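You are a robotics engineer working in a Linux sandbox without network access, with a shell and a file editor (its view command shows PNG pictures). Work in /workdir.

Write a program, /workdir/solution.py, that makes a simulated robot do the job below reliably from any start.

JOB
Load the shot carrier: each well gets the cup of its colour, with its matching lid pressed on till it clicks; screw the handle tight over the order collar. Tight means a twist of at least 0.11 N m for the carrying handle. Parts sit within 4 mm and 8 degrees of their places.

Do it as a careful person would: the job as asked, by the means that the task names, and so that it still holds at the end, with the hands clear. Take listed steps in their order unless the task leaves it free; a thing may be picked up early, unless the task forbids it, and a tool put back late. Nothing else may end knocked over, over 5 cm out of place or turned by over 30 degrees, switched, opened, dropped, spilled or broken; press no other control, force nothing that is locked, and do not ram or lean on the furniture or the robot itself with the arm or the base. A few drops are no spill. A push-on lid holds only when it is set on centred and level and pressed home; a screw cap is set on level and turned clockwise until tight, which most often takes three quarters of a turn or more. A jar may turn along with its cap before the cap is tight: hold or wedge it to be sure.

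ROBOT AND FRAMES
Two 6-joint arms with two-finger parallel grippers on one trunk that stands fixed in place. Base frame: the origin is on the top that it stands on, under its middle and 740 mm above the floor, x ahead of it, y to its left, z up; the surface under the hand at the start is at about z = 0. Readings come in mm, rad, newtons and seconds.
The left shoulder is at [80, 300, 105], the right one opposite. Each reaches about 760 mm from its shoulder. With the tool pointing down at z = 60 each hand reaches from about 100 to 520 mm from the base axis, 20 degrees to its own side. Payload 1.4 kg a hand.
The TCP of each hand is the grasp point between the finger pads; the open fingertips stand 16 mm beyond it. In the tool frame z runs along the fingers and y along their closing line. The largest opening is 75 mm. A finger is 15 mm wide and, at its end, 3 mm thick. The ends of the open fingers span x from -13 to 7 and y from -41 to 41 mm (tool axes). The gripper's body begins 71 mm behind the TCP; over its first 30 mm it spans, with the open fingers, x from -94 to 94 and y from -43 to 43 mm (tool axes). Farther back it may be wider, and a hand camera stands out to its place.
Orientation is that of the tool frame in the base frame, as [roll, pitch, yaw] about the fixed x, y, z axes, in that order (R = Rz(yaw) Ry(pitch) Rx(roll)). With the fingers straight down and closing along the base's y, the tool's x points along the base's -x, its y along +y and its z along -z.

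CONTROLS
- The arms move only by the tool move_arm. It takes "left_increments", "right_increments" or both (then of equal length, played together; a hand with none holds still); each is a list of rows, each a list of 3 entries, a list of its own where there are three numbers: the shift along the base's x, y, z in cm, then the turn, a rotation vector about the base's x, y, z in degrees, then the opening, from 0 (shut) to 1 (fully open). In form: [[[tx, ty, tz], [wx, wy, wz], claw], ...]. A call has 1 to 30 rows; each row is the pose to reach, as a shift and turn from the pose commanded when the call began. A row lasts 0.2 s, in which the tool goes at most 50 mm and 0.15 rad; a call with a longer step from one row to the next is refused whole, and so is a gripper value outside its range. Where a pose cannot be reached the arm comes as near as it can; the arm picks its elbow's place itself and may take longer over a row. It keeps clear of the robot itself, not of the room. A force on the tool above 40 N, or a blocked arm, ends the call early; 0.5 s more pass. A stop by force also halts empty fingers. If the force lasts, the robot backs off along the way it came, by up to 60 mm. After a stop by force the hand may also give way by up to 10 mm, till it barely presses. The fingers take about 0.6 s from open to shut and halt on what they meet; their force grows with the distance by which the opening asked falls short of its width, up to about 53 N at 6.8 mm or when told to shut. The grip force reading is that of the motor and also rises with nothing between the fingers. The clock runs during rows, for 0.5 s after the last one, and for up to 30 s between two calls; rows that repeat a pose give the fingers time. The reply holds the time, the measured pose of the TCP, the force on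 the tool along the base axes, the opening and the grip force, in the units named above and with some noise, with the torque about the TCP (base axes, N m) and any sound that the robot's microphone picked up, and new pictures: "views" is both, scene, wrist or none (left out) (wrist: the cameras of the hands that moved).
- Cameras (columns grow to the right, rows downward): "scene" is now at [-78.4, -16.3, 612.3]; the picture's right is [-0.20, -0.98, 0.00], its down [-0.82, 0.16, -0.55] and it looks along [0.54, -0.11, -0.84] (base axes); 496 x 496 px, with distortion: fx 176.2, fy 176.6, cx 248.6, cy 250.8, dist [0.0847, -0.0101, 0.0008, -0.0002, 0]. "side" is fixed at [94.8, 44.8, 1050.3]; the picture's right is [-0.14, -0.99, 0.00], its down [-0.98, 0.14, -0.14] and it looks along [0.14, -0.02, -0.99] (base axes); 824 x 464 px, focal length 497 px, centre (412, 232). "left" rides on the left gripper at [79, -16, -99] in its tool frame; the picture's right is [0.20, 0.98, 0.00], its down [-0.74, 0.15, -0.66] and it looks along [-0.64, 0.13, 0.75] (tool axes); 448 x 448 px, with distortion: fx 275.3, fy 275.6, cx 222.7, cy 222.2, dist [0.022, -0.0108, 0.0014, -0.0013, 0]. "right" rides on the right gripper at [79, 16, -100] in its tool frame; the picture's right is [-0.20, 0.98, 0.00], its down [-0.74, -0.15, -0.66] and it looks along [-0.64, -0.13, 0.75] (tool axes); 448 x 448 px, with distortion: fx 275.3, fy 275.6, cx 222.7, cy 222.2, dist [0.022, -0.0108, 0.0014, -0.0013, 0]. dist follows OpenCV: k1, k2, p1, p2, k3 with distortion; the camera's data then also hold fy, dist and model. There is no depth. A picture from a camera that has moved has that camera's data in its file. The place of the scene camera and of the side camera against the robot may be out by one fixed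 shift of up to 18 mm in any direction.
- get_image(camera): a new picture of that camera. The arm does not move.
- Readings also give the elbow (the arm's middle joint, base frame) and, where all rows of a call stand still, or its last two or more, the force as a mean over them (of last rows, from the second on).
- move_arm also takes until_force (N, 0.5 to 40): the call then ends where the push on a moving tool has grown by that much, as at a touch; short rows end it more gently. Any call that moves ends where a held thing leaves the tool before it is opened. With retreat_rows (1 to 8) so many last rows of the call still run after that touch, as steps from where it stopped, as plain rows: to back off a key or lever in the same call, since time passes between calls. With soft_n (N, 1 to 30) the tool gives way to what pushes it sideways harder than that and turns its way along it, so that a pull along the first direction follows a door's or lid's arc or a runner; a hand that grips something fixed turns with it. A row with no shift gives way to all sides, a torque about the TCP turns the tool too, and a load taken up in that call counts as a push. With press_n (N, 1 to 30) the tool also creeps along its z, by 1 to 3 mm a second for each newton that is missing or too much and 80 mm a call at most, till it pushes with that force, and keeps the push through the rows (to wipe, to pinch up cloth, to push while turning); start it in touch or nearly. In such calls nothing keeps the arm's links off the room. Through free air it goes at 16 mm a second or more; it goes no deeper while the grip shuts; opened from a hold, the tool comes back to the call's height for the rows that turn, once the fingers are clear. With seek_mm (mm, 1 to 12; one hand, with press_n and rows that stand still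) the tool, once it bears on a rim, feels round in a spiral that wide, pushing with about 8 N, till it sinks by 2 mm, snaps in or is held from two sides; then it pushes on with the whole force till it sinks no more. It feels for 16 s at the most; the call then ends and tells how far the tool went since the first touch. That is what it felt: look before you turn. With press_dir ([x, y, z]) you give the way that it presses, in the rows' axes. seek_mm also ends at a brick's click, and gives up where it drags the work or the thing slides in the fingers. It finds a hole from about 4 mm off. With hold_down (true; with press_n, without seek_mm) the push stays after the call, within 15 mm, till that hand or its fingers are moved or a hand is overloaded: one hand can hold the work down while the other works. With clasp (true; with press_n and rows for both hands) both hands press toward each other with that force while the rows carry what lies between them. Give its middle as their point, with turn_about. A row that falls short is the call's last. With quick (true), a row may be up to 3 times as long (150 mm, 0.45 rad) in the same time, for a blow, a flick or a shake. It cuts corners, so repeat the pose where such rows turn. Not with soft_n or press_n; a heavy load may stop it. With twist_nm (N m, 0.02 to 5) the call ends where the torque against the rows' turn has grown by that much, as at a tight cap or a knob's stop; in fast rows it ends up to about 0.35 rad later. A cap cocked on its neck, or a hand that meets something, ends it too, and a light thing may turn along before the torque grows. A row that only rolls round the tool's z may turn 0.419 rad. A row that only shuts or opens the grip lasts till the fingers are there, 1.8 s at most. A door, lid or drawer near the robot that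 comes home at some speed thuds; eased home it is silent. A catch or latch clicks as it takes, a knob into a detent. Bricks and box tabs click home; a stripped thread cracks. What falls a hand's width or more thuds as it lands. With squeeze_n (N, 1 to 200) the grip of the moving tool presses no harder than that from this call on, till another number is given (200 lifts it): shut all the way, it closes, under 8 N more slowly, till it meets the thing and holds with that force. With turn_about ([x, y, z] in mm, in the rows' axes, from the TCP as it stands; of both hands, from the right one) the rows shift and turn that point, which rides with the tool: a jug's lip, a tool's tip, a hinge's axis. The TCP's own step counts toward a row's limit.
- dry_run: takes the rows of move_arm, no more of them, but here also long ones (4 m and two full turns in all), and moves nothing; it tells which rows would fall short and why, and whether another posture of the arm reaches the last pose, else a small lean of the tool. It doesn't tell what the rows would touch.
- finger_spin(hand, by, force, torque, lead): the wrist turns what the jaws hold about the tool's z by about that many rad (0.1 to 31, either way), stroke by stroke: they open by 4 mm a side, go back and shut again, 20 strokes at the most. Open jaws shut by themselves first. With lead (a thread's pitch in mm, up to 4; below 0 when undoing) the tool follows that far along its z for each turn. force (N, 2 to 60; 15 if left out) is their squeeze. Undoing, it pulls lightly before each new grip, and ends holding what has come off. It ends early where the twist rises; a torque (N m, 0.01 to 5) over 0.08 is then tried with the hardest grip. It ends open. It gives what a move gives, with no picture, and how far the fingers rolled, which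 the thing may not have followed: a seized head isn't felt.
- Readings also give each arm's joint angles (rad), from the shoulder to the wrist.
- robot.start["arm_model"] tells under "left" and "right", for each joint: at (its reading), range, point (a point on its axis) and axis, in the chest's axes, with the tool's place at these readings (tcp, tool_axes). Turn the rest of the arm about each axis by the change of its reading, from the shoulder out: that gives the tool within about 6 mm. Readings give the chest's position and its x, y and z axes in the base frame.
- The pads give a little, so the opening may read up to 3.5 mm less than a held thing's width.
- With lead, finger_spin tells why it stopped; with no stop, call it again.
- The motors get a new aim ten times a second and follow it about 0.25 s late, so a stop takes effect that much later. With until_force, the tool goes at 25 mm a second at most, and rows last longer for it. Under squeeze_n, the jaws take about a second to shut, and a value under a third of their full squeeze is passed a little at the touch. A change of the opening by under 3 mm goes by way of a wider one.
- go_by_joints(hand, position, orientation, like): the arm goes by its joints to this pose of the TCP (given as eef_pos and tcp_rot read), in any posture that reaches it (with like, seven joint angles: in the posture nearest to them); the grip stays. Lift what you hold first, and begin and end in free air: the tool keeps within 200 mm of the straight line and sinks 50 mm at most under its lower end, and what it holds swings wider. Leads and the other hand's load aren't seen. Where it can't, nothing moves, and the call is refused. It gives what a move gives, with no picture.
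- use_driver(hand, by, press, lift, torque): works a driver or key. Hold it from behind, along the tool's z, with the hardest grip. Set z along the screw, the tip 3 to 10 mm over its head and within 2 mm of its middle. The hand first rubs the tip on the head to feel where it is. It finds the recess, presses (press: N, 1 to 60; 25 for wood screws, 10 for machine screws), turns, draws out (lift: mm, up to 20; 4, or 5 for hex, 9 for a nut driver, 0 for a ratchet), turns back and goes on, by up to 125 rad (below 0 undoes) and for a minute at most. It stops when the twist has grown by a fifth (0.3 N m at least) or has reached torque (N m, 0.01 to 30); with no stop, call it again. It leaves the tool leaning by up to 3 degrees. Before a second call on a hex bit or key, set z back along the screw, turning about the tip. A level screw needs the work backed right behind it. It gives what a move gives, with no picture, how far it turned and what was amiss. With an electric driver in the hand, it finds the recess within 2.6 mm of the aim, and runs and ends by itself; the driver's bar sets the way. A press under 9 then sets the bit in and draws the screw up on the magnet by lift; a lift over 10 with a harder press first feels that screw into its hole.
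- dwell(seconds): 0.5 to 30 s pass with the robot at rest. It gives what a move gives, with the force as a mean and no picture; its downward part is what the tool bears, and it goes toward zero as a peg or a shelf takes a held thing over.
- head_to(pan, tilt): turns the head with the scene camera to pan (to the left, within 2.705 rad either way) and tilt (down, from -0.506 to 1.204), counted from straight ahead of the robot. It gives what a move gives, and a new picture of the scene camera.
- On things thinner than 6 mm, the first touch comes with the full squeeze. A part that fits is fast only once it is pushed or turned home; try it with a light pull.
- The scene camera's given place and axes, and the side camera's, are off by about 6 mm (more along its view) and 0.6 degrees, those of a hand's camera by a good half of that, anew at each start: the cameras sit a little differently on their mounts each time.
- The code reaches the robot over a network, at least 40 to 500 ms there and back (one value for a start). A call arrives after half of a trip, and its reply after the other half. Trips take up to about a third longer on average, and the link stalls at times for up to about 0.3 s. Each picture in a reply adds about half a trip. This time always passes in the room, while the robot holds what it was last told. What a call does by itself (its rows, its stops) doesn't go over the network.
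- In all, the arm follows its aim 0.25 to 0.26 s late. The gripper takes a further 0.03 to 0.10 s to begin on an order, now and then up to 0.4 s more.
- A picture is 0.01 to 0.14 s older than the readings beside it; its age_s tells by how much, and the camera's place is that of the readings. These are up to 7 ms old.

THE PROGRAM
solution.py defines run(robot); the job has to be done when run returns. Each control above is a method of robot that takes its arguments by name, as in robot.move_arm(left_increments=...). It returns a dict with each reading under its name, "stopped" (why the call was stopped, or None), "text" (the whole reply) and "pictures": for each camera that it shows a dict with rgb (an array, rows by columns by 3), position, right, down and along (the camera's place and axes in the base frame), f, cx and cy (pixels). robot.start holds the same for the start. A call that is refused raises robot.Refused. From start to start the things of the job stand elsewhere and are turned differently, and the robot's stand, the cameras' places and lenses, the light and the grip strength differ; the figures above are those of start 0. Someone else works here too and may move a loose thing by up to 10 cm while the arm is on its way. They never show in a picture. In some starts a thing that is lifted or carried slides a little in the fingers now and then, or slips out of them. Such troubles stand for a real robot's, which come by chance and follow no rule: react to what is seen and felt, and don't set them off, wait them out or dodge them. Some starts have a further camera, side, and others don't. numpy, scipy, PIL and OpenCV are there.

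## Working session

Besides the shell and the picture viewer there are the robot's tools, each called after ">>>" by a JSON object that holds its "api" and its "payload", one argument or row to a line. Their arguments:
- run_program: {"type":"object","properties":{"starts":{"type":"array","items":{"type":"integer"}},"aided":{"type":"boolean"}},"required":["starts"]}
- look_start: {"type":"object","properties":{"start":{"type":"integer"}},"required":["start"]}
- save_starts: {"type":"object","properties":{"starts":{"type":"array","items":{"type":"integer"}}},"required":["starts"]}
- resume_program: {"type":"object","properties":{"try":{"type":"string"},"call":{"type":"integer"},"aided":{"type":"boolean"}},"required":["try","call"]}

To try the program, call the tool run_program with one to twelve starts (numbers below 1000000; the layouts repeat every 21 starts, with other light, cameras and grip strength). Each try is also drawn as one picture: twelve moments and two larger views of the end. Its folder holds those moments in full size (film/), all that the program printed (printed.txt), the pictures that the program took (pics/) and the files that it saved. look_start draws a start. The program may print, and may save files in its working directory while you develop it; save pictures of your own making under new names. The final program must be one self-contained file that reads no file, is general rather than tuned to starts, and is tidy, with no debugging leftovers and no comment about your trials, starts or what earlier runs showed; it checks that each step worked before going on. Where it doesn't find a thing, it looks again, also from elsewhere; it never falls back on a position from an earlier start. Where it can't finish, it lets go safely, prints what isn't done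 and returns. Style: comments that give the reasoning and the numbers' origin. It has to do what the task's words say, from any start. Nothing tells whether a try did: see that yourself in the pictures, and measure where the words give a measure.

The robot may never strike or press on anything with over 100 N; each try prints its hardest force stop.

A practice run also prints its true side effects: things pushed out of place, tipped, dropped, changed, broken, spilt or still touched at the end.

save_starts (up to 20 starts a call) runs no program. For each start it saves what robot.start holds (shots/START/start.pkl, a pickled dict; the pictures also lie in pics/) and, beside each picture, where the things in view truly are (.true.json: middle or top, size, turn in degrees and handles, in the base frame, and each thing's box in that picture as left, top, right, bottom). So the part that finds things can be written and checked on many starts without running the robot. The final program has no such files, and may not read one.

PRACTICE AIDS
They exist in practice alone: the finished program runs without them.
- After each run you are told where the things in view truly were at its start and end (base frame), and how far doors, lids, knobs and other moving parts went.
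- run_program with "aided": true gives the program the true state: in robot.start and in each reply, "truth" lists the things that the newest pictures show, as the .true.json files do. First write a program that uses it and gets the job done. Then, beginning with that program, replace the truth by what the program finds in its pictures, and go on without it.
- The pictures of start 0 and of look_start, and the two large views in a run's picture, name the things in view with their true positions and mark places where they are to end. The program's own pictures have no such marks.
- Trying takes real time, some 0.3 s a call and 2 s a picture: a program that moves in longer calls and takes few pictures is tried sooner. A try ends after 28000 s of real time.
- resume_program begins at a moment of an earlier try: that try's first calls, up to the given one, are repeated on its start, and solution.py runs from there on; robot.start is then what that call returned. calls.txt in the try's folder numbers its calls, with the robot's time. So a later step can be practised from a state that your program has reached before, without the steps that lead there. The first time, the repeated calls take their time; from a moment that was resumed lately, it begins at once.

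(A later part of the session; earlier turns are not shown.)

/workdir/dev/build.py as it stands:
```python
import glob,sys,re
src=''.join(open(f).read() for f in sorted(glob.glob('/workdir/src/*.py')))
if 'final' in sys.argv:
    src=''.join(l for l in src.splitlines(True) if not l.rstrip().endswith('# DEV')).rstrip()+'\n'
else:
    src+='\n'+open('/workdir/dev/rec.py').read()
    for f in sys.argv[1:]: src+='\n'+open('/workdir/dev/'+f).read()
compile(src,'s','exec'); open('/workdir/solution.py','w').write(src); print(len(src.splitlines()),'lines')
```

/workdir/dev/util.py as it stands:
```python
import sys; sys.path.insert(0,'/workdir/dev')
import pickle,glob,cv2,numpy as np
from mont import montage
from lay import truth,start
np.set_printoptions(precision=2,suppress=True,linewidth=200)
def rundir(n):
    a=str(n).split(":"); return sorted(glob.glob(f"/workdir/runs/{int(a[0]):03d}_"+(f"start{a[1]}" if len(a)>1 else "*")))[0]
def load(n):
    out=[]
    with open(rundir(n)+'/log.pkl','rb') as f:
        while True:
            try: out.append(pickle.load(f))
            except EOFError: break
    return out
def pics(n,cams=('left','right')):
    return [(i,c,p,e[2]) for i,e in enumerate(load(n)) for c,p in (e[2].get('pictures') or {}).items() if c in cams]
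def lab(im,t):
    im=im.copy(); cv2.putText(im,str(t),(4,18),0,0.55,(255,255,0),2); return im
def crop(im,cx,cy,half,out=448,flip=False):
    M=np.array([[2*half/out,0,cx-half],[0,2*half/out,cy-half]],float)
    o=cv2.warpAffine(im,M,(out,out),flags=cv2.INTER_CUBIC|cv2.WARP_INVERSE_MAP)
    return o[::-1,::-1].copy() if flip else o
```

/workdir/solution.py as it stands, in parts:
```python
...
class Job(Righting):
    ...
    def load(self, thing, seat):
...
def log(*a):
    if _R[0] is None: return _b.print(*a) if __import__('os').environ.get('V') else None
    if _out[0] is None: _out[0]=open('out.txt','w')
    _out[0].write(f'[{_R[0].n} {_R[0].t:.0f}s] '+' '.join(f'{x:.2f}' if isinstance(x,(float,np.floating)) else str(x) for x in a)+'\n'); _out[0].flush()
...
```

>>> {"api": "run_program", "payload": {
  "starts": [3046,4012,4033,4054,4019,4022],
  "aided": true
}}

```text
start 3046: the program ran to its end; ended at 196 s after 86 calls; force stops 0; side effects: none; picture: runs/061_start3046/film.png
truly, at the start (base frame, mm): shot carrier middle [415.0, -53.0, 25.0], turned -169.0 degrees; green shot cup middle [600.0, 57.0, 26.0], turned -107.0 degrees; yellow shot cup middle [767.0, 37.0, 26.0], turned -104.0 degrees; red shot cup middle [511.0, -194.0, 26.0], turned -122.0 degrees; order collar middle [309.0, -210.0, 10.0], turned 114.0 degrees; green shot lid middle [255.0, 5.0, 6.0], turned -146.0 degrees; yellow shot lid middle [276.0, 154.0, 6.0], turned -166.0 degrees; red shot lid middle [76.0, -123.0, 6.0], turned -44.0 degrees; carrying handle middle [87.0, -160.0, 52.0], turned 127.0 degrees; leaflet middle [444.0, -357.0, 133.0], turned -180.0 degrees; blue shot lid middle [170.0, -100.0, 6.0], turned 180.0 degrees; blue shot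 cup middle [730.0, -120.0, 26.0], turned 180.0 degrees
truly, at the end (base frame, mm): shot carrier middle [415.0, -53.0, 25.0], turned -169.0 degrees; green shot cup middle [600.0, 57.0, 26.0], turned -107.0 degrees; yellow shot cup middle [767.0, 37.0, 26.0], turned -104.0 degrees; red shot cup middle [511.0, -194.0, 26.0], turned -122.0 degrees; order collar middle [309.0, -210.0, 10.0], turned 114.0 degrees; green shot lid middle [255.0, 5.0, 6.0], turned -146.0 degrees; yellow shot lid middle [276.0, 154.0, 6.0], turned -166.0 degrees; red shot lid middle [76.0, -123.0, 6.0], turned -44.0 degrees; carrying handle middle [87.0, -160.0, 52.0], turned 127.0 degrees; leaflet middle [444.0, -357.0, 133.0], turned -180.0 degrees; blue shot lid middle [170.0, -100.0, 6.0], turned 180.0 degrees; blue shot cup middle [730.0, -120.0, 26.0], turned 180.0 degrees

start 4012: the program ran to its end; ended at 208 s after 88 calls; force stops 0; side effects: none; picture: runs/061_start4012/film.png
truly, at the start (base frame, mm): shot carrier middle [415.0, -53.0, 25.0], turned -169.0 degrees; green shot cup middle [600.0, 57.0, 26.0], turned -107.0 degrees; yellow shot cup middle [767.0, 37.0, 26.0], turned -104.0 degrees; red shot cup middle [511.0, -194.0, 26.0], turned -122.0 degrees; order collar middle [309.0, -210.0, 10.0], turned 114.0 degrees; green shot lid middle [255.0, 5.0, 6.0], turned -146.0 degrees; yellow shot lid middle [276.0, 154.0, 6.0], turned -166.0 degrees; red shot lid middle [76.0, -123.0, 6.0], turned -44.0 degrees; carrying handle middle [87.0, -160.0, 52.0], turned 127.0 degrees; leaflet middle [444.0, -357.0, 133.0], turned -180.0 degrees; blue shot lid middle [170.0, -100.0, 6.0], turned 180.0 degrees; blue shot cup middle [730.0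, -120.0, 26.0], turned 180.0 degrees
truly, at the end (base frame, mm): shot carrier middle [415.0, -53.0, 25.0], turned -169.0 degrees; green shot cup middle [600.0, 57.0, 26.0], turned -107.0 degrees; yellow shot cup middle [767.0, 37.0, 26.0], turned -104.0 degrees; red shot cup middle [511.0, -194.0, 26.0], turned -122.0 degrees; order collar middle [309.0, -210.0, 10.0], turned 114.0 degrees; green shot lid middle [255.0, 5.0, 6.0], turned -146.0 degrees; yellow shot lid middle [276.0, 154.0, 6.0], turned -166.0 degrees; red shot lid middle [76.0, -123.0, 6.0], turned -44.0 degrees; carrying handle middle [87.0, -160.0, 52.0], turned 127.0 degrees; blue shot lid middle [170.0, -100.0, 6.0], turned 180.0 degrees; leaflet middle [444.0, -357.0, 133.0], turned -180.0 degrees; blue shot cup middle [730.0, -120.0, 26.0], turned 180.0 degrees

start 4033: the program ran to its end; ended at 234 s after 90 calls; force stops 0; side effects: none; picture: runs/061_start4033/film.png
truly, at the start (base frame, mm): shot carrier middle [415.0, -53.0, 25.0], turned -169.0 degrees; green shot cup middle [600.0, 57.0, 26.0], turned -107.0 degrees; yellow shot cup middle [767.0, 37.0, 26.0], turned -104.0 degrees; red shot cup middle [511.0, -194.0, 26.0], turned -122.0 degrees; order collar middle [309.0, -210.0, 10.0], turned 114.0 degrees; green shot lid middle [255.0, 5.0, 6.0], turned -146.0 degrees; yellow shot lid middle [276.0, 154.0, 6.0], turned -166.0 degrees; red shot lid middle [76.0, -123.0, 6.0], turned -44.0 degrees; carrying handle middle [87.0, -160.0, 52.0], turned 127.0 degrees; leaflet middle [444.0, -357.0, 133.0], turned -180.0 degrees; blue shot lid middle [170.0, -100.0, 6.0], turned 180.0 degrees; blue shot cup middle [730.0, -120.0, 26.0], turned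 180.0 degrees
truly, at the end (base frame, mm): shot carrier middle [415.0, -53.0, 25.0], turned -169.0 degrees; green shot cup middle [600.0, 57.0, 26.0], turned -107.0 degrees; yellow shot cup middle [767.0, 37.0, 26.0], turned -104.0 degrees; red shot cup middle [511.0, -194.0, 26.0], turned -122.0 degrees; order collar middle [309.0, -210.0, 10.0], turned 114.0 degrees; green shot lid middle [255.0, 5.0, 6.0], turned -146.0 degrees; yellow shot lid middle [276.0, 154.0, 6.0], turned -166.0 degrees; red shot lid middle [76.0, -123.0, 6.0], turned -44.0 degrees; carrying handle middle [87.0, -160.0, 52.0], turned 127.0 degrees; blue shot lid middle [170.0, -100.0, 6.0], turned 180.0 degrees; leaflet middle [444.0, -357.0, 133.0], turned -180.0 degrees; blue shot cup middle [730.0, -120.0, 26.0], turned 180.0 degrees

start 4054: the program ran to its end; ended at 195 s after 86 calls; force stops 0; side effects: none; picture: runs/061_start4054/film.png
truly, at the start (base frame, mm): shot carrier middle [415.0, -53.0, 25.0], turned -169.0 degrees; green shot cup middle [600.0, 57.0, 26.0], turned -107.0 degrees; yellow shot cup middle [767.0, 37.0, 26.0], turned -104.0 degrees; red shot cup middle [511.0, -194.0, 26.0], turned -122.0 degrees; order collar middle [309.0, -210.0, 10.0], turned 114.0 degrees; green shot lid middle [255.0, 5.0, 6.0], turned -146.0 degrees; yellow shot lid middle [276.0, 154.0, 6.0], turned -166.0 degrees; red shot lid middle [76.0, -123.0, 6.0], turned -44.0 degrees; carrying handle middle [87.0, -160.0, 52.0], turned 127.0 degrees; leaflet middle [444.0, -357.0, 133.0], turned -180.0 degrees; blue shot lid middle [170.0, -100.0, 6.0], turned 180.0 degrees; blue shot cup middle [730.0, -120.0, 26.0], turned 180.0 degrees
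truly, at the end (base frame, mm): shot carrier middle [415.0, -53.0, 25.0], turned -169.0 degrees; green shot cup middle [600.0, 57.0, 26.0], turned -107.0 degrees; yellow shot cup middle [767.0, 37.0, 26.0], turned -104.0 degrees; red shot cup middle [511.0, -194.0, 26.0], turned -122.0 degrees; order collar middle [309.0, -210.0, 10.0], turned 114.0 degrees; green shot lid middle [255.0, 5.0, 6.0], turned -146.0 degrees; yellow shot lid middle [276.0, 154.0, 6.0], turned -166.0 degrees; red shot lid middle [76.0, -123.0, 6.0], turned -44.0 degrees; carrying handle middle [87.0, -160.0, 52.0], turned 127.0 degrees; leaflet middle [444.0, -357.0, 133.0], turned -180.0 degrees; blue shot lid middle [170.0, -100.0, 6.0], turned 180.0 degrees; blue shot cup middle [730.0, -120.0, 26.0], turned 180.0 degrees

start 4019: the program ran to its end; ended at 176 s after 78 calls; force stops 0; side effects: none; picture: runs/061_start4019/film.png
truly, at the start (base frame, mm): shot carrier middle [439.0, 121.0, 25.0], turned -49.0 degrees; green shot cup middle [327.0, 36.0, 26.0], turned -6.0 degrees; yellow shot cup middle [320.0, 230.0, 26.0], turned 175.0 degrees; red shot cup middle [423.0, 347.0, 26.0], turned 84.0 degrees; order collar middle [332.0, -88.0, 10.0], turned 16.0 degrees; green shot lid middle [230.0, -84.0, 6.0], turned -111.0 degrees; yellow shot lid middle [202.0, 137.0, 6.0], turned -136.0 degrees; red shot lid middle [110.0, 99.0, 6.0], turned -64.0 degrees; carrying handle middle [51.0, -136.0, 52.0], turned -106.0 degrees; blue shot lid middle [191.0, -163.0, 6.0], turned -135.0 degrees; blue shot cup middle [601.0, 219.0, 26.0], turned -135.0 degrees; leaflet middle [566.0, -117.0, 133.0], turned -138.0 degrees
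truly, at the end (base frame, mm): shot carrier middle [439.0, 121.0, 25.0], turned -49.0 degrees; green shot cup middle [327.0, 36.0, 26.0], turned -6.0 degrees; yellow shot cup middle [320.0, 230.0, 26.0], turned 175.0 degrees; red shot cup middle [423.0, 347.0, 26.0], turned 84.0 degrees; order collar middle [332.0, -88.0, 10.0], turned 16.0 degrees; green shot lid middle [230.0, -84.0, 6.0], turned -111.0 degrees; yellow shot lid middle [202.0, 137.0, 6.0], turned -136.0 degrees; red shot lid middle [110.0, 99.0, 6.0], turned -64.0 degrees; carrying handle middle [51.0, -136.0, 52.0], turned -106.0 degrees; blue shot lid middle [191.0, -163.0, 6.0], turned -135.0 degrees; blue shot cup middle [601.0, 219.0, 26.0], turned -135.0 degrees; leaflet middle [566.0, -117.0, 133.0], turned -138.0 degrees

start 4022: the program ran to its end; ended at 235 s after 93 calls; force stops 0; side effects: none; picture: runs/061_start4022/film.png
truly, at the start (base frame, mm): shot carrier middle [342.0, -152.0, 25.0], turned 89.0 degrees; green shot cup middle [500.0, -37.0, 26.0], turned -65.0 degrees; yellow shot cup middle [152.0, 80.0, 26.0], turned 142.0 degrees; red shot cup middle [410.0, 22.0, 26.0], turned 158.0 degrees; order collar middle [361.0, -428.0, 10.0], turned 130.0 degrees; green shot lid middle [722.0, -398.0, 6.0], turned 97.0 degrees; yellow shot lid middle [307.0, -349.0, 6.0], turned 65.0 degrees; red shot lid middle [420.0, -398.0, 6.0], turned -51.0 degrees; carrying handle middle [535.0, -171.0, 52.0], turned -166.0 degrees; blue shot cup middle [276.0, 106.0, 26.0], turned -45.0 degrees; leaflet middle [634.0, 88.0, 133.0], turned -43.0 degrees; blue shot lid middle [658.0, -304.0, 6.0], turned -45.0 degrees
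truly, at the end (base frame, mm): shot carrier middle [342.0, -152.0, 25.0], turned 89.0 degrees; green shot cup middle [500.0, -37.0, 26.0], turned -65.0 degrees; yellow shot cup middle [152.0, 80.0, 26.0], turned 142.0 degrees; red shot cup middle [410.0, 22.0, 26.0], turned 158.0 degrees; order collar middle [361.0, -428.0, 10.0], turned 130.0 degrees; green shot lid middle [722.0, -398.0, 6.0], turned 97.0 degrees; yellow shot lid middle [307.0, -349.0, 6.0], turned 65.0 degrees; red shot lid middle [420.0, -398.0, 6.0], turned -51.0 degrees; carrying handle middle [535.0, -171.0, 52.0], turned -166.0 degrees; blue shot cup middle [276.0, 106.0, 26.0], turned -45.0 degrees; leaflet middle [634.0, 88.0, 133.0], turned -43.0 degrees
```

```bash
cd /workdir/dev && ./o 61 "settle|calibrat|carrier|leaflet| (1\.[0-9]+|0\.9[0-9]) " | cut -c1-170
```

```text
== /workdir/runs/061_start3046/out.txt
[65 131s] found handle [94. -156. 0.] 0.87 T[-3 6 0] t0
[65 131s] found red lid [80. -116. 0.] 0.81 T[1 3 0] t0
[65 131s] found green cup [602. 66. 0.] 0.75 T[3 0 0] t0
[65 131s] found red cup [516. -183. 0.] 0.64 T[0 -2 0] t0
[65 131s] found yellow cup [765. 47. 0.] 0.57 T[7 -2 0] t0
[65 131s] found blue cup [731. -108. 0.] 0.55 T[4 -3 0] t0
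[72 158s] seek green cup 0 3 [603. 67. 0.] 0.84 T[2 -1 0] t0
[79 177s] seek red cup 0 3 [514. -185. 0.] 0.85 T[1 0 0] t0
[86 196s] seek yellow cup 0 3 [772. 50. 0.] 0.79 T[0 -4 0] t0
== /workdir/runs/061_start4012/out.txt
[67 140s] found red lid [76. -136. 0.] 0.79 T[-3 1 0] t0
[67 140s] found green cup [591. 50. 0.] 0.64 T[4 1 0] t0
[67 140s] found red cup [507. -201. 0.] 0.63 T[2 -1 0] t0
[67 140s] found yellow cup [752. 32. 0.] 0.62 T[10 0 0] t0
[67 140s] found blue cup [722. -122. 0.] 0.51 T[5 -3 0] t0
[74 169s] seek green cup 0 3 [593. 52. 0.] 0.79 T[2 -2 0] t0
[81 188s] seek red cup 0 3 [508. -201. 0.] 0.84 T[1 0 0] t0
[88 208s] seek yellow cup 0 3 [761. 37. 0.] 0.73 T[1 -5 0] t0
== /workdir/runs/061_start4019/out.txt
[72 153s] found green cup [324. 21. 0.] 0.89 T[1 -1 0] t0
[72 153s] found yellow cup [315. 213. 0.] 0.84 T[0 1 0] t0
[72 153s] found red cup [416. 329. 0.] 0.70 T[2 3 0] t0
[72 153s] found blue cup [594. 204. 0.] 0.68 T[3 2 0] t0
== /workdir/runs/061_start4022/out.txt
[72 165s] found red lid [414. -407. 0.] 0.85 T[-2 2 0] t0
[72 165s] found handle [533. -177. 0.] 0.81 T[-5 -2 0] t0
[72 165s] found stand [634. -176. 0.] 0.86 
[72 165s] found blue lid [646. -311. 0.] 0.80 T[5 -2 0] t0
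[72 165s] found yellow cup [145. 77. 0.] 0.80 T[3 -1 0] t0
[72 165s] found blue cup [268. 102. 0.] 0.78 T[4 -2 0] t0
[72 165s] found green lid [710. -402. 0.] 0.77 T[4 -5 0] t0
[72 165s] found green cup [494. -44. 0.] 0.70 T[1 -1 0] t0
[72 165s] found red cup [402. 16. 0.] 0.66 T[3 -1 0] t0
[84 207s] seek green cup 0 3 [496. -42. 0.] 0.83 T[-1 -3 0] t0
[93 234s] seek red cup 0 3 [401. 20. 0.] 0.81 T[5 -5 0] t0
== /workdir/runs/061_start4033/out.txt
[68 159s] found red lid [85. -130. 0.] 0.81 T[0 2 0] t0
[68 159s] found handle [100. -168. 0.] 0.80 T[-4 2 0] t0
[68 159s] found green cup [607. 47. 0.] 0.71 T[3 0 0] t0
[68 159s] found red cup [518. -203. 0.] 0.64 T[2 0 0] t0
[68 159s] found blue cup [734. -128. 0.] 0.56 T[5 -3 0] t0
[68 159s] found yellow cup [767. 27. 0.] 0.55 T[10 -1 0] t0
[75 190s] seek green cup 0 3 [607. 51. 0.] 0.82 T[4 -3 0] t0
[82 211s] seek red cup 0 3 [518. -203. 0.] 0.85 T[2 0 0] t0
[90 234s] seek yellow cup 0 3 [775. 33. 0.] 0.75 T[3 -7 0] t0
== /workdir/runs/061_start4054/out.txt
[65 130s] found red lid [84. -113. 0.] 0.88 T[0 2 0] t0
[65 130s] found green cup [606. 67. 0.] 0.72 T[3 0 0] t0
[65 130s] found red cup [519. -183. 0.] 0.68 T[0 -1 0] t0
[65 130s] found blue cup [734. -107. 0.] 0.60 T[4 -3 0] t0
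[65 130s] found yellow cup [766. 46. 0.] 0.57 T[9 1 0] t0
[72 158s] seek green cup 0 3 [607. 70. 0.] 0.82 T[2 -2 0] t0
[79 176s] seek red cup 0 3 [518. -183. 0.] 0.84 T[2 -1 0] t0
[86 195s] seek yellow cup 0 3 [775. 52. 0.] 0.77 T[0 -5 0] t0
```

```bash
cd /workdir/dev && python3 build.py
```

```text
2123 lines
```

>>> {"api": "run_program", "payload": {
  "starts": [4075,4096,4040,4061,4043,4064,4013,4014,4015,4017,4018,4020],
  "aided": true
}}

```text
start 4075: the program ran to its end; ended at 1400 s after 538 calls; force stops 0; side effects: none; picture: runs/062_start4075/film.png
truly, at the start (base frame, mm): shot carrier middle [415.0, -53.0, 25.0], turned -169.0 degrees; green shot cup middle [600.0, 57.0, 26.0], turned -107.0 degrees; yellow shot cup middle [767.0, 37.0, 26.0], turned -104.0 degrees; red shot cup middle [511.0, -194.0, 26.0], turned -122.0 degrees; order collar middle [309.0, -210.0, 10.0], turned 114.0 degrees; green shot lid middle [255.0, 5.0, 6.0], turned -146.0 degrees; yellow shot lid middle [276.0, 154.0, 6.0], turned -166.0 degrees; red shot lid middle [76.0, -123.0, 6.0], turned -44.0 degrees; carrying handle middle [87.0, -160.0, 52.0], turned 127.0 degrees; leaflet middle [444.0, -357.0, 133.0], turned -180.0 degrees; blue shot lid middle [170.0, -100.0, 6.0], turned 180.0 degrees; blue shot cup middle [730.0, -120.0, 26.0], turned 180.0 degrees
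truly, at the end (base frame, mm): shot carrier middle [410.0, -50.0, 25.0], turned -175.0 degrees; green shot cup middle [364.0, -29.0, 42.0], turned -136.0 degrees; yellow shot cup middle [414.0, -101.0, 42.0], turned -102.0 degrees; red shot cup middle [450.0, -22.0, 42.0], turned -105.0 degrees; order collar middle [410.0, -50.0, 26.0], turned 163.0 degrees; green shot lid middle [364.0, -29.0, 66.0], turned -169.0 degrees; yellow shot lid middle [414.0, -101.0, 66.0], turned 152.0 degrees; red shot lid middle [450.0, -22.0, 66.0], turned -72.0 degrees; carrying handle middle [410.0, -50.0, 88.0], turned 111.0 degrees; leaflet middle [444.0, -357.0, 133.0], turned -180.0 degrees; blue shot lid middle [170.0, -100.0, 6.0], turned 180.0 degrees
The carrier is loaded: each lid clicked, and the handle took 0.26 N m.

start 4096: the program ran to its end; ended at 1513 s after 569 calls; force stops 0; side effects: none; picture: runs/062_start4096/film.png
truly, at the start (base frame, mm): shot carrier middle [415.0, -53.0, 25.0], turned -169.0 degrees; green shot cup middle [600.0, 57.0, 26.0], turned -107.0 degrees; yellow shot cup middle [767.0, 37.0, 26.0], turned -104.0 degrees; red shot cup middle [511.0, -194.0, 26.0], turned -122.0 degrees; order collar middle [309.0, -210.0, 10.0], turned 114.0 degrees; green shot lid middle [255.0, 5.0, 6.0], turned -146.0 degrees; yellow shot lid middle [276.0, 154.0, 6.0], turned -166.0 degrees; red shot lid middle [76.0, -123.0, 6.0], turned -44.0 degrees; carrying handle middle [87.0, -160.0, 52.0], turned 127.0 degrees; leaflet middle [444.0, -357.0, 133.0], turned -180.0 degrees; blue shot lid middle [170.0, -100.0, 6.0], turned 180.0 degrees; blue shot cup middle [730.0, -120.0, 26.0], turned 180.0 degrees
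truly, at the end (base frame, mm): shot carrier middle [409.0, -48.0, 25.0], turned -178.0 degrees; green shot cup middle [364.0, -25.0, 42.0], turned -133.0 degrees; yellow shot cup middle [410.0, -98.0, 42.0], turned -86.0 degrees; red shot cup middle [450.0, -21.0, 42.0], turned -97.0 degrees; order collar middle [409.0, -48.0, 26.0], turned 169.0 degrees; green shot lid middle [364.0, -25.0, 66.0], turned -152.0 degrees; yellow shot lid middle [410.0, -98.0, 66.0], turned 140.0 degrees; red shot lid middle [450.0, -21.0, 66.0], turned -74.0 degrees; carrying handle middle [409.0, -48.0, 88.0], turned 168.0 degrees; leaflet middle [444.0, -357.0, 133.0], turned -180.0 degrees; blue shot lid middle [170.0, -100.0, 6.0], turned 180.0 degrees
Trouble with the red cup: the right arm does not reach [436.  -8.  90.].
The carrier is loaded: each lid clicked, and the handle took 0.22 N m.

start 4040: the program ran to its end; ended at 1700 s after 649 calls; force stops 0; side effects: none; picture: runs/062_start4040/film.png
truly, at the start (base frame, mm): shot carrier middle [439.0, 121.0, 25.0], turned -49.0 degrees; green shot cup middle [327.0, 36.0, 26.0], turned -6.0 degrees; yellow shot cup middle [320.0, 230.0, 26.0], turned 175.0 degrees; red shot cup middle [423.0, 347.0, 26.0], turned 84.0 degrees; order collar middle [332.0, -88.0, 10.0], turned 16.0 degrees; green shot lid middle [230.0, -84.0, 6.0], turned -111.0 degrees; yellow shot lid middle [202.0, 137.0, 6.0], turned -136.0 degrees; red shot lid middle [110.0, 99.0, 6.0], turned -64.0 degrees; carrying handle middle [51.0, -136.0, 52.0], turned -106.0 degrees; blue shot lid middle [191.0, -163.0, 6.0], turned -135.0 degrees; blue shot cup middle [601.0, 219.0, 26.0], turned -135.0 degrees; leaflet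 middle [566.0, -117.0, 133.0], turned -138.0 degrees
truly, at the end (base frame, mm): shot carrier middle [439.0, 123.0, 25.0], turned -51.0 degrees; green shot cup middle [447.0, 74.0, 42.0], turned 7.0 degrees; yellow shot cup middle [477.0, 154.0, 42.0], turned -11.0 degrees; red shot cup middle [391.0, 141.0, 42.0], turned 48.0 degrees; order collar middle [439.0, 122.0, 26.0], turned 63.0 degrees; green shot lid middle [447.0, 74.0, 66.0], turned -77.0 degrees; yellow shot lid middle [477.0, 154.0, 66.0], turned -124.0 degrees; red shot lid middle [391.0, 141.0, 66.0], turned -40.0 degrees; carrying handle middle [439.0, 123.0, 88.0], turned 31.0 degrees; blue shot lid middle [191.0, -163.0, 6.0], turned -135.0 degrees; blue shot cup middle [601.0, 219.0, 26.0], turned -135.0 degrees
Trouble with the yellow cup: the left arm did not get there: stopped in row 10 (left hand): the held thing left the tool; the commanded pose is now the measured one.
Trouble with the yellow cup: the yellow cup is nowhere to be seen.
The carrier is loaded: each lid clicked, and the handle took 0.28 N m.

start 4061: the simulator could not run this start; take another

start 4043: the simulator could not run this start; take another

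start 4064: the simulator could not run this start; take another

start 4013: the program ran to its end; ended at 1131 s after 445 calls; force stops 0; side effects: none; picture: runs/062_start4013/film.png
truly, at the start (base frame, mm): shot carrier middle [402.0, -62.0, 25.0], turned -76.0 degrees; green shot cup middle [183.0, -126.0, 26.0], turned 92.0 degrees; yellow shot cup middle [398.0, 135.0, 26.0], turned 12.0 degrees; red shot cup middle [336.0, 215.0, 26.0], turned -108.0 degrees; order collar middle [413.0, -248.0, 10.0], turned -150.0 degrees; green shot lid middle [274.0, 133.0, 6.0], turned -95.0 degrees; yellow shot lid middle [226.0, -233.0, 6.0], turned -86.0 degrees; red shot lid middle [254.0, -338.0, 6.0], turned 111.0 degrees; carrying handle middle [143.0, -219.0, 52.0], turned -147.0 degrees; blue shot cup middle [420.0, 230.0, 26.0], turned -90.0 degrees; blue shot lid middle [400.0, -330.0, 6.0], turned -90.0 degrees; leaflet middle [630.0, 2.0, 133.0], turned -89.0 degrees
truly, at the end (base frame, mm): shot carrier middle [402.0, -62.0, 25.0], turned -77.0 degrees; green shot cup middle [386.0, -110.0, 42.0], turned 87.0 degrees; yellow shot cup middle [449.0, -51.0, 42.0], turned -4.0 degrees; red shot cup middle [367.0, -26.0, 42.0], turned -139.0 degrees; order collar middle [402.0, -61.0, 26.0], turned -104.0 degrees; green shot lid middle [386.0, -110.0, 66.0], turned -130.0 degrees; yellow shot lid middle [449.0, -51.0, 66.0], turned -15.0 degrees; red shot lid middle [367.0, -26.0, 66.0], turned 123.0 degrees; carrying handle middle [402.0, -62.0, 88.0], turned -130.0 degrees; blue shot lid middle [400.0, -330.0, 6.0], turned -90.0 degrees; blue shot cup middle [420.0, 230.0, 26.0], turned -90.0 degrees
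The carrier is loaded: each lid clicked, and the handle took 0.39 N m.

start 4014: the program ran to its end; ended at 970 s after 414 calls; force stops 0; side effects: none; picture: runs/062_start4014/film.png
truly, at the start (base frame, mm): shot carrier middle [286.0, -36.0, 25.0], turned -88.0 degrees; green shot cup middle [149.0, -158.0, 26.0], turned 46.0 degrees; yellow shot cup middle [348.0, 106.0, 26.0], turned -14.0 degrees; red shot cup middle [184.0, 196.0, 26.0], turned -65.0 degrees; order collar middle [480.0, -283.0, 10.0], turned 122.0 degrees; green shot lid middle [423.0, -110.0, 6.0], turned 126.0 degrees; yellow shot lid middle [203.0, 106.0, 6.0], turned -135.0 degrees; red shot lid middle [300.0, -191.0, 6.0], turned -25.0 degrees; carrying handle middle [129.0, 9.0, 52.0], turned 97.0 degrees; blue shot cup middle [370.0, 280.0, 26.0], turned -90.0 degrees; blue shot lid middle [350.0, -280.0, 6.0], turned -90.0 degrees; leaflet middle [598.0, 15.0, 133.0], turned -93.0 degrees
truly, at the end (base frame, mm): shot carrier middle [284.0, -34.0, 25.0], turned -91.0 degrees; green shot cup middle [257.0, -78.0, 42.0], turned 91.0 degrees; yellow shot cup middle [333.0, -35.0, 42.0], turned -47.0 degrees; red shot cup middle [259.0, 10.0, 42.0], turned -121.0 degrees; order collar middle [284.0, -34.0, 26.0], turned 156.0 degrees; green shot lid middle [257.0, -78.0, 66.0], turned 94.0 degrees; yellow shot lid middle [333.0, -35.0, 66.0], turned -133.0 degrees; red shot lid middle [259.0, 10.0, 66.0], turned 5.0 degrees; carrying handle middle [284.0, -34.0, 88.0], turned 105.0 degrees; blue shot lid middle [350.0, -280.0, 6.0], turned -90.0 degrees; blue shot cup middle [370.0, 280.0, 26.0], turned -90.0 degrees
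Trouble with the yellow cup: the yellow cup is not where it was.
The carrier is loaded: each lid clicked, and the handle took 0.26 N m.

start 4015: the simulator could not run this start; take another

start 4017: the simulator could not run this start; take another

start 4018: the program ran to its end; ended at 1185 s after 453 calls; force stops 0; side effects: none; picture: runs/062_start4018/film.png
truly, at the start (base frame, mm): shot carrier middle [251.0, 144.0, 25.0], turned 17.0 degrees; green shot cup middle [164.0, -151.0, 26.0], turned 113.0 degrees; yellow shot cup middle [270.0, -47.0, 26.0], turned -114.0 degrees; red shot cup middle [451.0, 175.0, 26.0], turned 117.0 degrees; order collar middle [348.0, -33.0, 10.0], turned 61.0 degrees; green shot lid middle [460.0, 47.0, 6.0], turned -162.0 degrees; yellow shot lid middle [236.0, -304.0, 6.0], turned -11.0 degrees; red shot lid middle [367.0, -170.0, 6.0], turned -132.0 degrees; carrying handle middle [273.0, -206.0, 52.0], turned -94.0 degrees; blue shot cup middle [420.0, 280.0, 26.0], turned -90.0 degrees; blue shot lid middle [400.0, -280.0, 6.0], turned -90.0 degrees; leaflet middle [658.0, -16.0, 133.0], turned -91.0 degrees
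truly, at the end (base frame, mm): shot carrier middle [251.0, 144.0, 25.0], turned 17.0 degrees; green shot cup middle [299.0, 134.0, 42.0], turned 176.0 degrees; yellow shot cup middle [236.0, 192.0, 42.0], turned -66.0 degrees; red shot cup middle [217.0, 107.0, 42.0], turned 62.0 degrees; order collar middle [251.0, 145.0, 26.0], turned 86.0 degrees; green shot lid middle [299.0, 134.0, 66.0], turned -165.0 degrees; yellow shot lid middle [236.0, 192.0, 66.0], turned 13.0 degrees; red shot lid middle [217.0, 107.0, 66.0], turned -45.0 degrees; carrying handle middle [251.0, 144.0, 88.0], turned -2.0 degrees; blue shot cup middle [420.0, 280.0, 26.0], turned -90.0 degrees; blue shot lid middle [400.0, -280.0, 6.0], turned -90.0 degrees
The carrier is loaded: each lid clicked, and the handle took 0.31 N m.

start 4020: the simulator could not run this start; take another
```

```bash
cd /workdir/dev; ls -d ../runs/062*; du -sh ../runs/062*; df -h /workdir | tail -1; ./o 62:4040 "settle|screw|carrier|line up|snap|found|calibrat" | cut -c1-170 | awk '/plan yellow cup/{p=1} p' | head -75
```

```text
../runs/062_start4013
../runs/062_start4014
../runs/062_start4015
../runs/062_start4017
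../runs/062_start4018
../runs/062_start4020
../runs/062_start4040
../runs/062_start4043
../runs/062_start4061
../runs/062_start4064
../runs/062_start4075
../runs/062_start4096
112M	../runs/062_start4013
116M	../runs/062_start4014
17M	../runs/062_start4015
30M	../runs/062_start4017
126M	../runs/062_start4018
25M	../runs/062_start4020
162M	../runs/062_start4040
28M	../runs/062_start4043
16M	../runs/062_start4061
25M	../runs/062_start4064
131M	../runs/062_start4075
140M	../runs/062_start4096
/dev/vda        252G   25G   57G  31% /
[99 245s] plan yellow cup 12.86 left 15.00 -17.08 74.00 -20.55
[101 253s] locate yellow cup 0.85 181 [1.6 2.8 -0.9] [317.9 243. -0.9] T[-1 0 1] t0
[103 258s] locate yellow cup 0.84 179 [-0.4 -1. 0.4] [317.6 242. -0.5] T[0 1 0] t0
[105 264s] locate yellow cup 0.86 185 [0.6 0.7 -0.3] [318.1 242.7 -0.8] T[-1 0 1] t0
[105 264s] grasp miss [-0.4 0.37 -0.65]
[106 268s] gripped 46.80 11.50
[108 271s] grip yellow cup 46.80 0.78 168 [-1.8 0.9 1.6] [-0. -0.6 0. ] T[-4 2 1] t1
[109 275s] ! move_arm {stopped: stopped in row 10 (left hand): the held thing left the tool; the commanded pose is now the measured one, stopped in row 10 (left hand): th
[109 275s] FAILED the left arm did not get there: stopped in row 10 (left hand): the held thing left the tool; the commanded pose is now the measured one
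[116 293s] seek yellow cup 0 3 [315. 259. 0.] 0.28 T[6 -18 -8] t83
[151 383s] seek wide [308. 237. 0.] 0.49 T[13 5 -8] t83
[157 400s] seek yellow cup 20 3 [312. 237. 0.] 0.33 T[10 5 -8] t83
[157 400s] seek wide [301. 217. 0.] 0.27 T[21 25 -8] t83
[163 419s] seek yellow cup 23 3 [312. 259. 0.] 0.26 T[9 -18 -8] t83
[163 419s] seek wide [296. 187. 0.] 0.20 T[25 55 -8] t83
[210 541s] seek lying [323. 238. 0.] {at: [324, 229], z: [-8, 52], tilt: 83, yaw: 171
[210 541s] find lying [321. 250. 0.] [0.61/134/80]
[210 541s] FAILED the yellow cup is nowhere to be seen
[216 581s] seek yellow cup 0 3 [308. 238. 0.] 0.35 T[14 3 -8] t83
[251 665s] seek wide [308. 238. 0.] 0.50 T[13 4 -8] t83
[257 683s] seek yellow cup 20 3 [308. 238. 0.] 0.33 T[14 3 -8] t83
[257 683s] seek wide [301. 217. 0.] 0.27 T[21 25 -8] t83
[263 701s] seek yellow cup 23 3 [312. 259. 0.] 0.25 T[9 -18 -8] t83
[263 701s] seek wide [315. 259. 0.] 0.25 T[6 -18 -8] t83
[310 823s] seek lying [323. 237. 0.] {at: [324, 229], z: [-8, 52], tilt: 83, yaw: 171
[310 823s] find lying [322. 250. 0.] [0.61/72/73, 0.60/131/80]
[310 823s] pick lying -30.95 left [180. -55.]
[313 860s] lying 0.87 164 [-1.19 -1.44 0.67] -0.16
[316 866s] lying 0.90 173 [-0.29 0.06 0.04] 0.02
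[319 873s] lying 0.73 128 [0.39 -2.09 -0.79] -2.77
[321 877s] gripped 48.00 11.00
[326 904s] lowered to -4 [9.3 -11.7 2.1] [-6, -0.6, 5.4] T[16 3 -1] t6
[328 908s] let go yellow cup T[-2 -4 -2] t0
[329 910s] plan yellow cup 12.86 left 15.00 -22.57 74.00 -20.55
[331 918s] locate yellow cup 0.90 191 [-0.3 -4.7 -0.7] [314.1 208.9 -0.7] T[-2 1 1] t0
[333 923s] locate yellow cup 0.88 188 [-0.2 0.4 0.2] [313.9 209.3 -0.5] T[-1 1 1] t0
[335 929s] locate yellow cup 0.91 194 [0.6 0.2 -0.2] [314.5 209.5 -0.8] T[-2 0 1] t0
[335 929s] grasp miss [0.36 0.1 0.51]
[336 932s] gripped 46.80 13.30
[338 935s] grip yellow cup 46.80 0.82 179 [0.5 0.3 0.5] [0.3 0.2 -0.1] T[-2 0 1] t1
[340 942s] grip yellow cup 46.80 0.83 180 [0. -0.1 -0. ] [0.3 -0.1 -0.1] T[-3 0 0] t1
[342 947s] grip yellow cup 46.80 0.84 184 [-0.1 0.2 0.1] [-0.2 0. 0.1] T[-2 1 1] t1
[344 952s] grip yellow cup 46.80 0.83 181 [-0. -0. 0.] [0.1 0. -0. ] T[-3 1 1] t0
[345 957s] lowered to 7.00 [0.9 0.5 5.4] [0.6, -1.6, 0.3] T[-2 0 7] t1
[346 960s] lowered to -3 [1.4 0.4 -1.7] [-1.9, 0.8, -0.3] T[-2 0 0] t0
[348 965s] let go yellow cup T[-3 0 1] t0
[349 967s] seated? yellow cup 0.85 162 0.19 T[-2 0 0] t0
[349 967s] plan red cup 12.77 left 10.00 6.33 74.00 -27.70
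[351 974s] locate red cup 0.80 169 [-2.9 -0.8 0.2] [420.6 356.7 0.2] T[0 0 0] t0
[353 979s] locate red cup 0.86 182 [0. -0.4 0.1] [420.7 356.3 0.2] T[0 0 0] t0
[355 985s] locate red cup 0.89 192 [-0. 0.4 -0.1] [420.6 356.7 0.1] T[0 0 0] t0
[355 985s] grasp miss [0. -0.37 -0.83]
[356 989s] gripped 46.80 11.70
[358 992s] grip red cup 46.80 0.79 168 [0.2 0.6 0.1] [-0.1 0.3 0. ] T[0 -1 -1] t1
[360 999s] grip red cup 46.80 0.87 188 [-0.6 0.1 0.6] [-0.1 -0.3 0. ] T[-2 1 1] t0
[362 1004s] grip red cup 46.80 0.83 180 [0.1 -0.1 -0.3] [-0. -0.1 0. ] T[-2 -1 1] t1
[363 1009s] lowered to 7.00 [0.3 0.5 8.1] [-0.1, 0.3, 0.1] T[-2 0 9] t0
[364 1012s] lowered to -3 [0.8 0.1 -0.9] [0.3, 0.7, 1.1] T[-1 0 0] t0
[366 1017s] let go red cup T[-2 0 1] t0
[367 1019s] seated? red cup 0.85 159 0.16 T[-1 0 0] t0
[367 1019s] plan green cup 12.86 left 15.00 -46.58 74.00 -31.96
[369 1024s] locate green cup 0.89 189 [2.8 0.7 -1.4] [323. 47.9 -1.4] T[-2 -1 1] t0
[371 1029s] locate green cup 0.90 192 [0.3 0.7 0.5] [323.3 48.6 -0.9] T[-2 -1 1] t0
[373 1034s] locate green cup 0.86 185 [0.2 0.1 0.3] [323.5 48.7 -0.7] T[-2 -1 1] t0
[373 1034s] grasp miss [-0.47 0.67 -0.79]
[374 1038s] gripped 47.10 12.80
[376 1041s] grip green cup 47.10 0.85 184 [0.5 -0. -0.2] [0.7 0.2 -0.2] T[-2 -1 0] t1
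[378 1046s] grip green cup 47.10 0.82 179 [-0. -0. -0.1] [-0. -0. 0.] T[-4 -2 1] t1
[380 1052s] grip green cup 46.80 0.80 173 [0.1 0.1 -0. ] [-0. 0. 0.] T[-1 0 0] t1
[381 1055s] lowered to 7.00 [0.5 0.2 7.3] [2.9, -2.5, -1.1] T[-1 0 7] t1
[382 1058s] lowered to -3 [2.1 -0.9 -0.1] [0.5, -0.5, 0.1] T[-1 -1 0] t1
[384 1064s] let go green cup T[-1 1 -1] t0
[385 1065s] seated? green cup 0.87 169 1.07 T[0 -1 -1] t0
[385 1065s] plan red lid 18.05 left 15.00 -58.76 75.00 -27.56
[387 1074s] locate red lid 0.96 74 [1.2 4. 1.3] [106.6 115.2 1.3] T[-1 0 -1] t0
```

```bash
cd /workdir/dev && ./o 62:4096 "settle|screw|snap|found|calibrat" | cut -c1-170 | awk '/plan red cup/{p=1} p' | head -42
```

```text
[114 304s] plan red cup 13.50 right 20.00 15.17 74.00 37.97
[116 310s] locate red cup 0.72 158 [6. 1.9 -2.6] [502.5 -179.2 -2.6] T[-5 -3 3] t0
[118 315s] locate red cup 0.74 161 [-1. -0.6 0.3] [501.6 -179.8 -2.3] T[-4 -2 2] t0
[120 320s] locate red cup 0.78 170 [-0.5 0.3 0.9] [501.1 -179.5 -1.4] T[-4 -2 1] t0
[120 320s] grasp miss [-0.46 0.61 1.54]
[122 327s] gripped 46.50 16.10
[124 329s] grip red cup 46.50 0.70 155 [0.6 -0.5 1.8] [-0.1 -0.2 0. ] T[-5 -2 0] t1
[126 336s] slid 0.35 0.79
[126 336s] grip red cup 47.10 0.79 170 [-7.3 -0.6 11. ] [0.8 -13. -0.3] T[-6 -5 -8] t12
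[126 336s] carrier 0.95 275 [-0.7 1.2 1.2] [0.3 -0.1 0.1]
[126 336s] line up [-8.8 -2.3 -47.3]
[126 336s] FAILED the right arm does not reach [436. -8. 90.]
[129 351s] lowered to -4 [2.3 -0.9 -1.6] [-11.8, -4.6, -3.2] T[-1 -1 0] t1
[130 353s] lowered to -9 [3.1 1.2 -1.6] [7.6, 1.5, 2.9] T[-1 -1 0] t0
[132 358s] let go red cup T[-4 -3 2] t0
[140 376s] seek red cup 0 3 [478. -150. 0.] 0.87 T[1 -1 0] t0
[140 376s] plan red cup 13.55 right 20.00 9.83 74.00 38.16
[142 383s] locate red cup 0.77 169 [5.6 -0.6 -2.9] [483.4 -150.3 -2.9] T[-5 0 3] t0
[144 388s] locate red cup 0.75 161 [-0.9 1.1 0.8] [482.5 -149.2 -2.1] T[-4 -1 2] t0
[146 393s] locate red cup 0.77 169 [-0.3 0.1 0.7] [482.2 -149.1 -1.3] T[-3 -1 1] t0
[146 393s] grasp miss [0.33 0.69 1.39]
[148 400s] gripped 47.50 16.30
[150 402s] grip red cup 47.50 0.66 146 [0. -0.8 2.2] [-0.3 -0.4 0.1] T[-6 1 1] t1
[152 408s] grip red cup 47.50 0.77 171 [1.3 0.3 -1.2] [0.2 0.5 -0.1] T[-2 -1 -1] t1
[152 408s] carrier 0.92 264 [-0.1 0.3 1. ] [0.3 -0.1 -0. ]
[152 408s] line up [1. 4.1 -56.6]
[154 413s] grip red cup 47.50 0.75 167 [-0.7 -0. 0.8] [-0. -0.2 0. ] T[-2 -1 1] t1
[154 413s] carrier 0.86 271 [0.2 -0.2 0.8] [0.4 -0.1 -0.1]
[154 413s] line up [-0.4 0.6 -20.3]
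[155 417s] lowered to 7.00 [0.1 -0.8 5.4] [6.5, 5.5, 1.8] T[-2 -1 5] t1
[156 420s] lowered to -3 [2. -0.1 -1.8] [0.6, 1.4, 0.8] T[-1 -1 -1] t0
[158 425s] let go red cup T[-2 -2 1] t0
[159 426s] carrier 0.75 340 [-0.5 0.1 0.4] [0.2 0. 0.1]
[159 426s] seated? red cup 0.79 155 0.49 T[-1 -1 0] t0
[159 426s] relay green cup [480. 150. 0.] left 40.00
[163 451s] locate green cup 0.86 192 [3.6 0.2 1.4] [587.7 69.8 1.4] T[-3 1 -1] t0
[165 455s] locate green cup 0.88 196 [0.5 0.1 0.3] [588.2 69.8 1.6] T[-4 1 -2] t0
[167 460s] locate green cup 0.82 179 [-0.2 0.9 0.2] [588. 70.7 1.8] T[-4 0 -2] t0
[167 460s] grasp miss [-1.09 1.42 -1.21]
[169 467s] gripped 47.10 16.20
[171 470s] grip green cup 47.10 0.81 178 [-2.7 1.1 1.3] [-0.1 -0.7 0.1] T[-5 1 -3] t1
[174 482s] lowered to -4 [2.5 -0.1 0.7] [-1.1, 0.2, 0] T[-3 4 0] t2
```

```bash
cd /workdir/dev && for s in 4061 4043 4064 4015 4017 4020; do ls -l --time-style=full-iso ../runs/062_start$s | awk '{print $7,$9,$5}' | cut -c1-8,19- | tr '\n' ';'; echo; tail -2 ../runs/062_start$s/out.txt | cut -c1-140; done; python3 - <<'EOF'
from lib import *
for s in (4061,4043,4064,4015,4017,4020):
    L=[]
    with open(f'/workdir/runs/062_start{s}/log.pkl','rb') as f:
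        while True:
            try: L.append(pickle.load(f))
            except Exception as e: break
    print(s,len(L),[(e[0],list(e[1]),e[2]['t']) for e in L[-2:]],L[-1][2].get('left_eef_pos'),L[-1][2].get('right_eef_pos'))
EOF
for s in 4075 4096 4040 4013 4014 4018; do stat -c '%y %n' ../runs/062_start$s/solution.py ../runs/062_start$s/out.txt | cut -c12-19,36-; done; free -g; uptime
```

```text
  ;04:39:12 log.pkl 5508405;04:38:45 out.txt 1168;04:39:11 pics 4096;04:36:56 printed.txt 0;04:36:56 solution.py 109667;
[51 124s] calibration view right -45 0 0.94 479 [ 2.2 -0.7 -0. ]
[53 130s] calibration view right 0 -8 0.91 533 [-0.  -1.  -0.2]
  ;04:38:49 keep.pkl 8859455;04:49:35 log.pkl 6308737;04:38:59 out.txt 1975;04:39:24 pics 4096;04:36:25 printed.txt 0;04:36:25 solution.py 109667;
[71 152s] found green cup [507. -27.   0.] 0.71 T[0 0 0] t0
[71 152s] found red cup [415.  35.   0.] 0.68 T[ 4 -1  0] t0
  ;04:38:56 keep.pkl 7750495;04:49:35 log.pkl 5955723;04:39:04 out.txt 1981;04:39:23 pics 4096;04:36:24 printed.txt 0;04:36:23 solution.py 109667;
[71 173s] found green cup [500. -34.   0.] 0.72 T[ 0 -1  0] t0
[71 173s] found red cup [409.  28.   0.] 0.68 T[ 4 -1  0] t0
  ;04:49:35 keep.pkl 0;04:39:12 log.pkl 5641532;04:39:08 out.txt 1362;04:39:11 pics 4096;04:36:59 printed.txt 0;04:36:59 solution.py 109667;
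[69 142s] calibrated right [1.8 0.7 0.8 1.1 1.  1.9 1.1] [ 0.34  0.17  0.02 -1.04  0.23  0.36 -0.37 -0.54 -0.26 -0.74  0.53 -0.38 -0.86  0.9
[71 149s] carrier [440.5  -70.25   0.  ] 0.81
  ;04:39:04 keep.pkl 10052546;04:39:12 log.pkl 6483667;04:39:04 out.txt 2085;04:39:11 pics 4096;04:36:03 printed.txt 0;04:36:03 solution.py 109667;
[71 144s] found handle [447.  88.   0.] 0.62 T[ 0 -2  0] t0
[77 168s] seek red cup 0 3 [379. 178.   0.] 0.93 T[-1 -1  0] t0
  ;04:39:09 keep.pkl 7345727;04:39:09 log.pkl 5871184;04:49:38 out.txt 1345;04:39:09 pics 4096;04:36:58 printed.txt 0;04:36:57 solution.py 109667;
[69 144s] carrier [180.5   30.25   0.  ] 0.81
[70 144s] found red lid [ 218. -218.    0.] 1.01 T[-3  1  0] t0
4061 68 [('move_arm', ['right_increments'], 159.1), ('move_arm', ['right_increments', 'views'], 160.1)] [213.6, 403.8, 169.5] [119.8, -188.5, 149.1]
4043 76 [('move_arm', ['right_increments'], 168.3), ('move_arm', ['right_increments', 'views'], 169.2)] [228.1, 389.4, 167.9] [559.3, -395.3, 181.0]
4064 74 [('move_arm', ['right_increments'], 186.4), ('move_arm', ['right_increments', 'views'], 187.6)] [232.6, 394.8, 169.7] [517.8, -499.4, 181.4]
04:36:27 ../runs/062_start4075/solution.py
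05:11:56 ../runs/062_start4075/out.txt
04:36:58 ../runs/062_start4096/solution.py
05:13:46 ../runs/062_start4096/out.txt
04:36:03 ../runs/062_start4040/solution.py
05:14:33 ../runs/062_start4040/out.txt
04:36:02 ../runs/062_start4013/solution.py
05:06:44 ../runs/062_start4013/out.txt
04:36:25 ../runs/062_start4014/solution.py
05:04:01 ../runs/062_start4014/out.txt
04:36:01 ../runs/062_start4018/solution.py
05:07:26 ../runs/062_start4018/out.txt
               total        used        free      shared  buff/cache   available
Mem:               3           0           2           0           0           3
Swap:              0           0           0
 05:17:25 up 18:13,  0 users,  load average: 0.15, 0.33, 3.43Traceback (most recent call last):
  File "<stdin>", line 8, in <module>
KeyError: 't'
```

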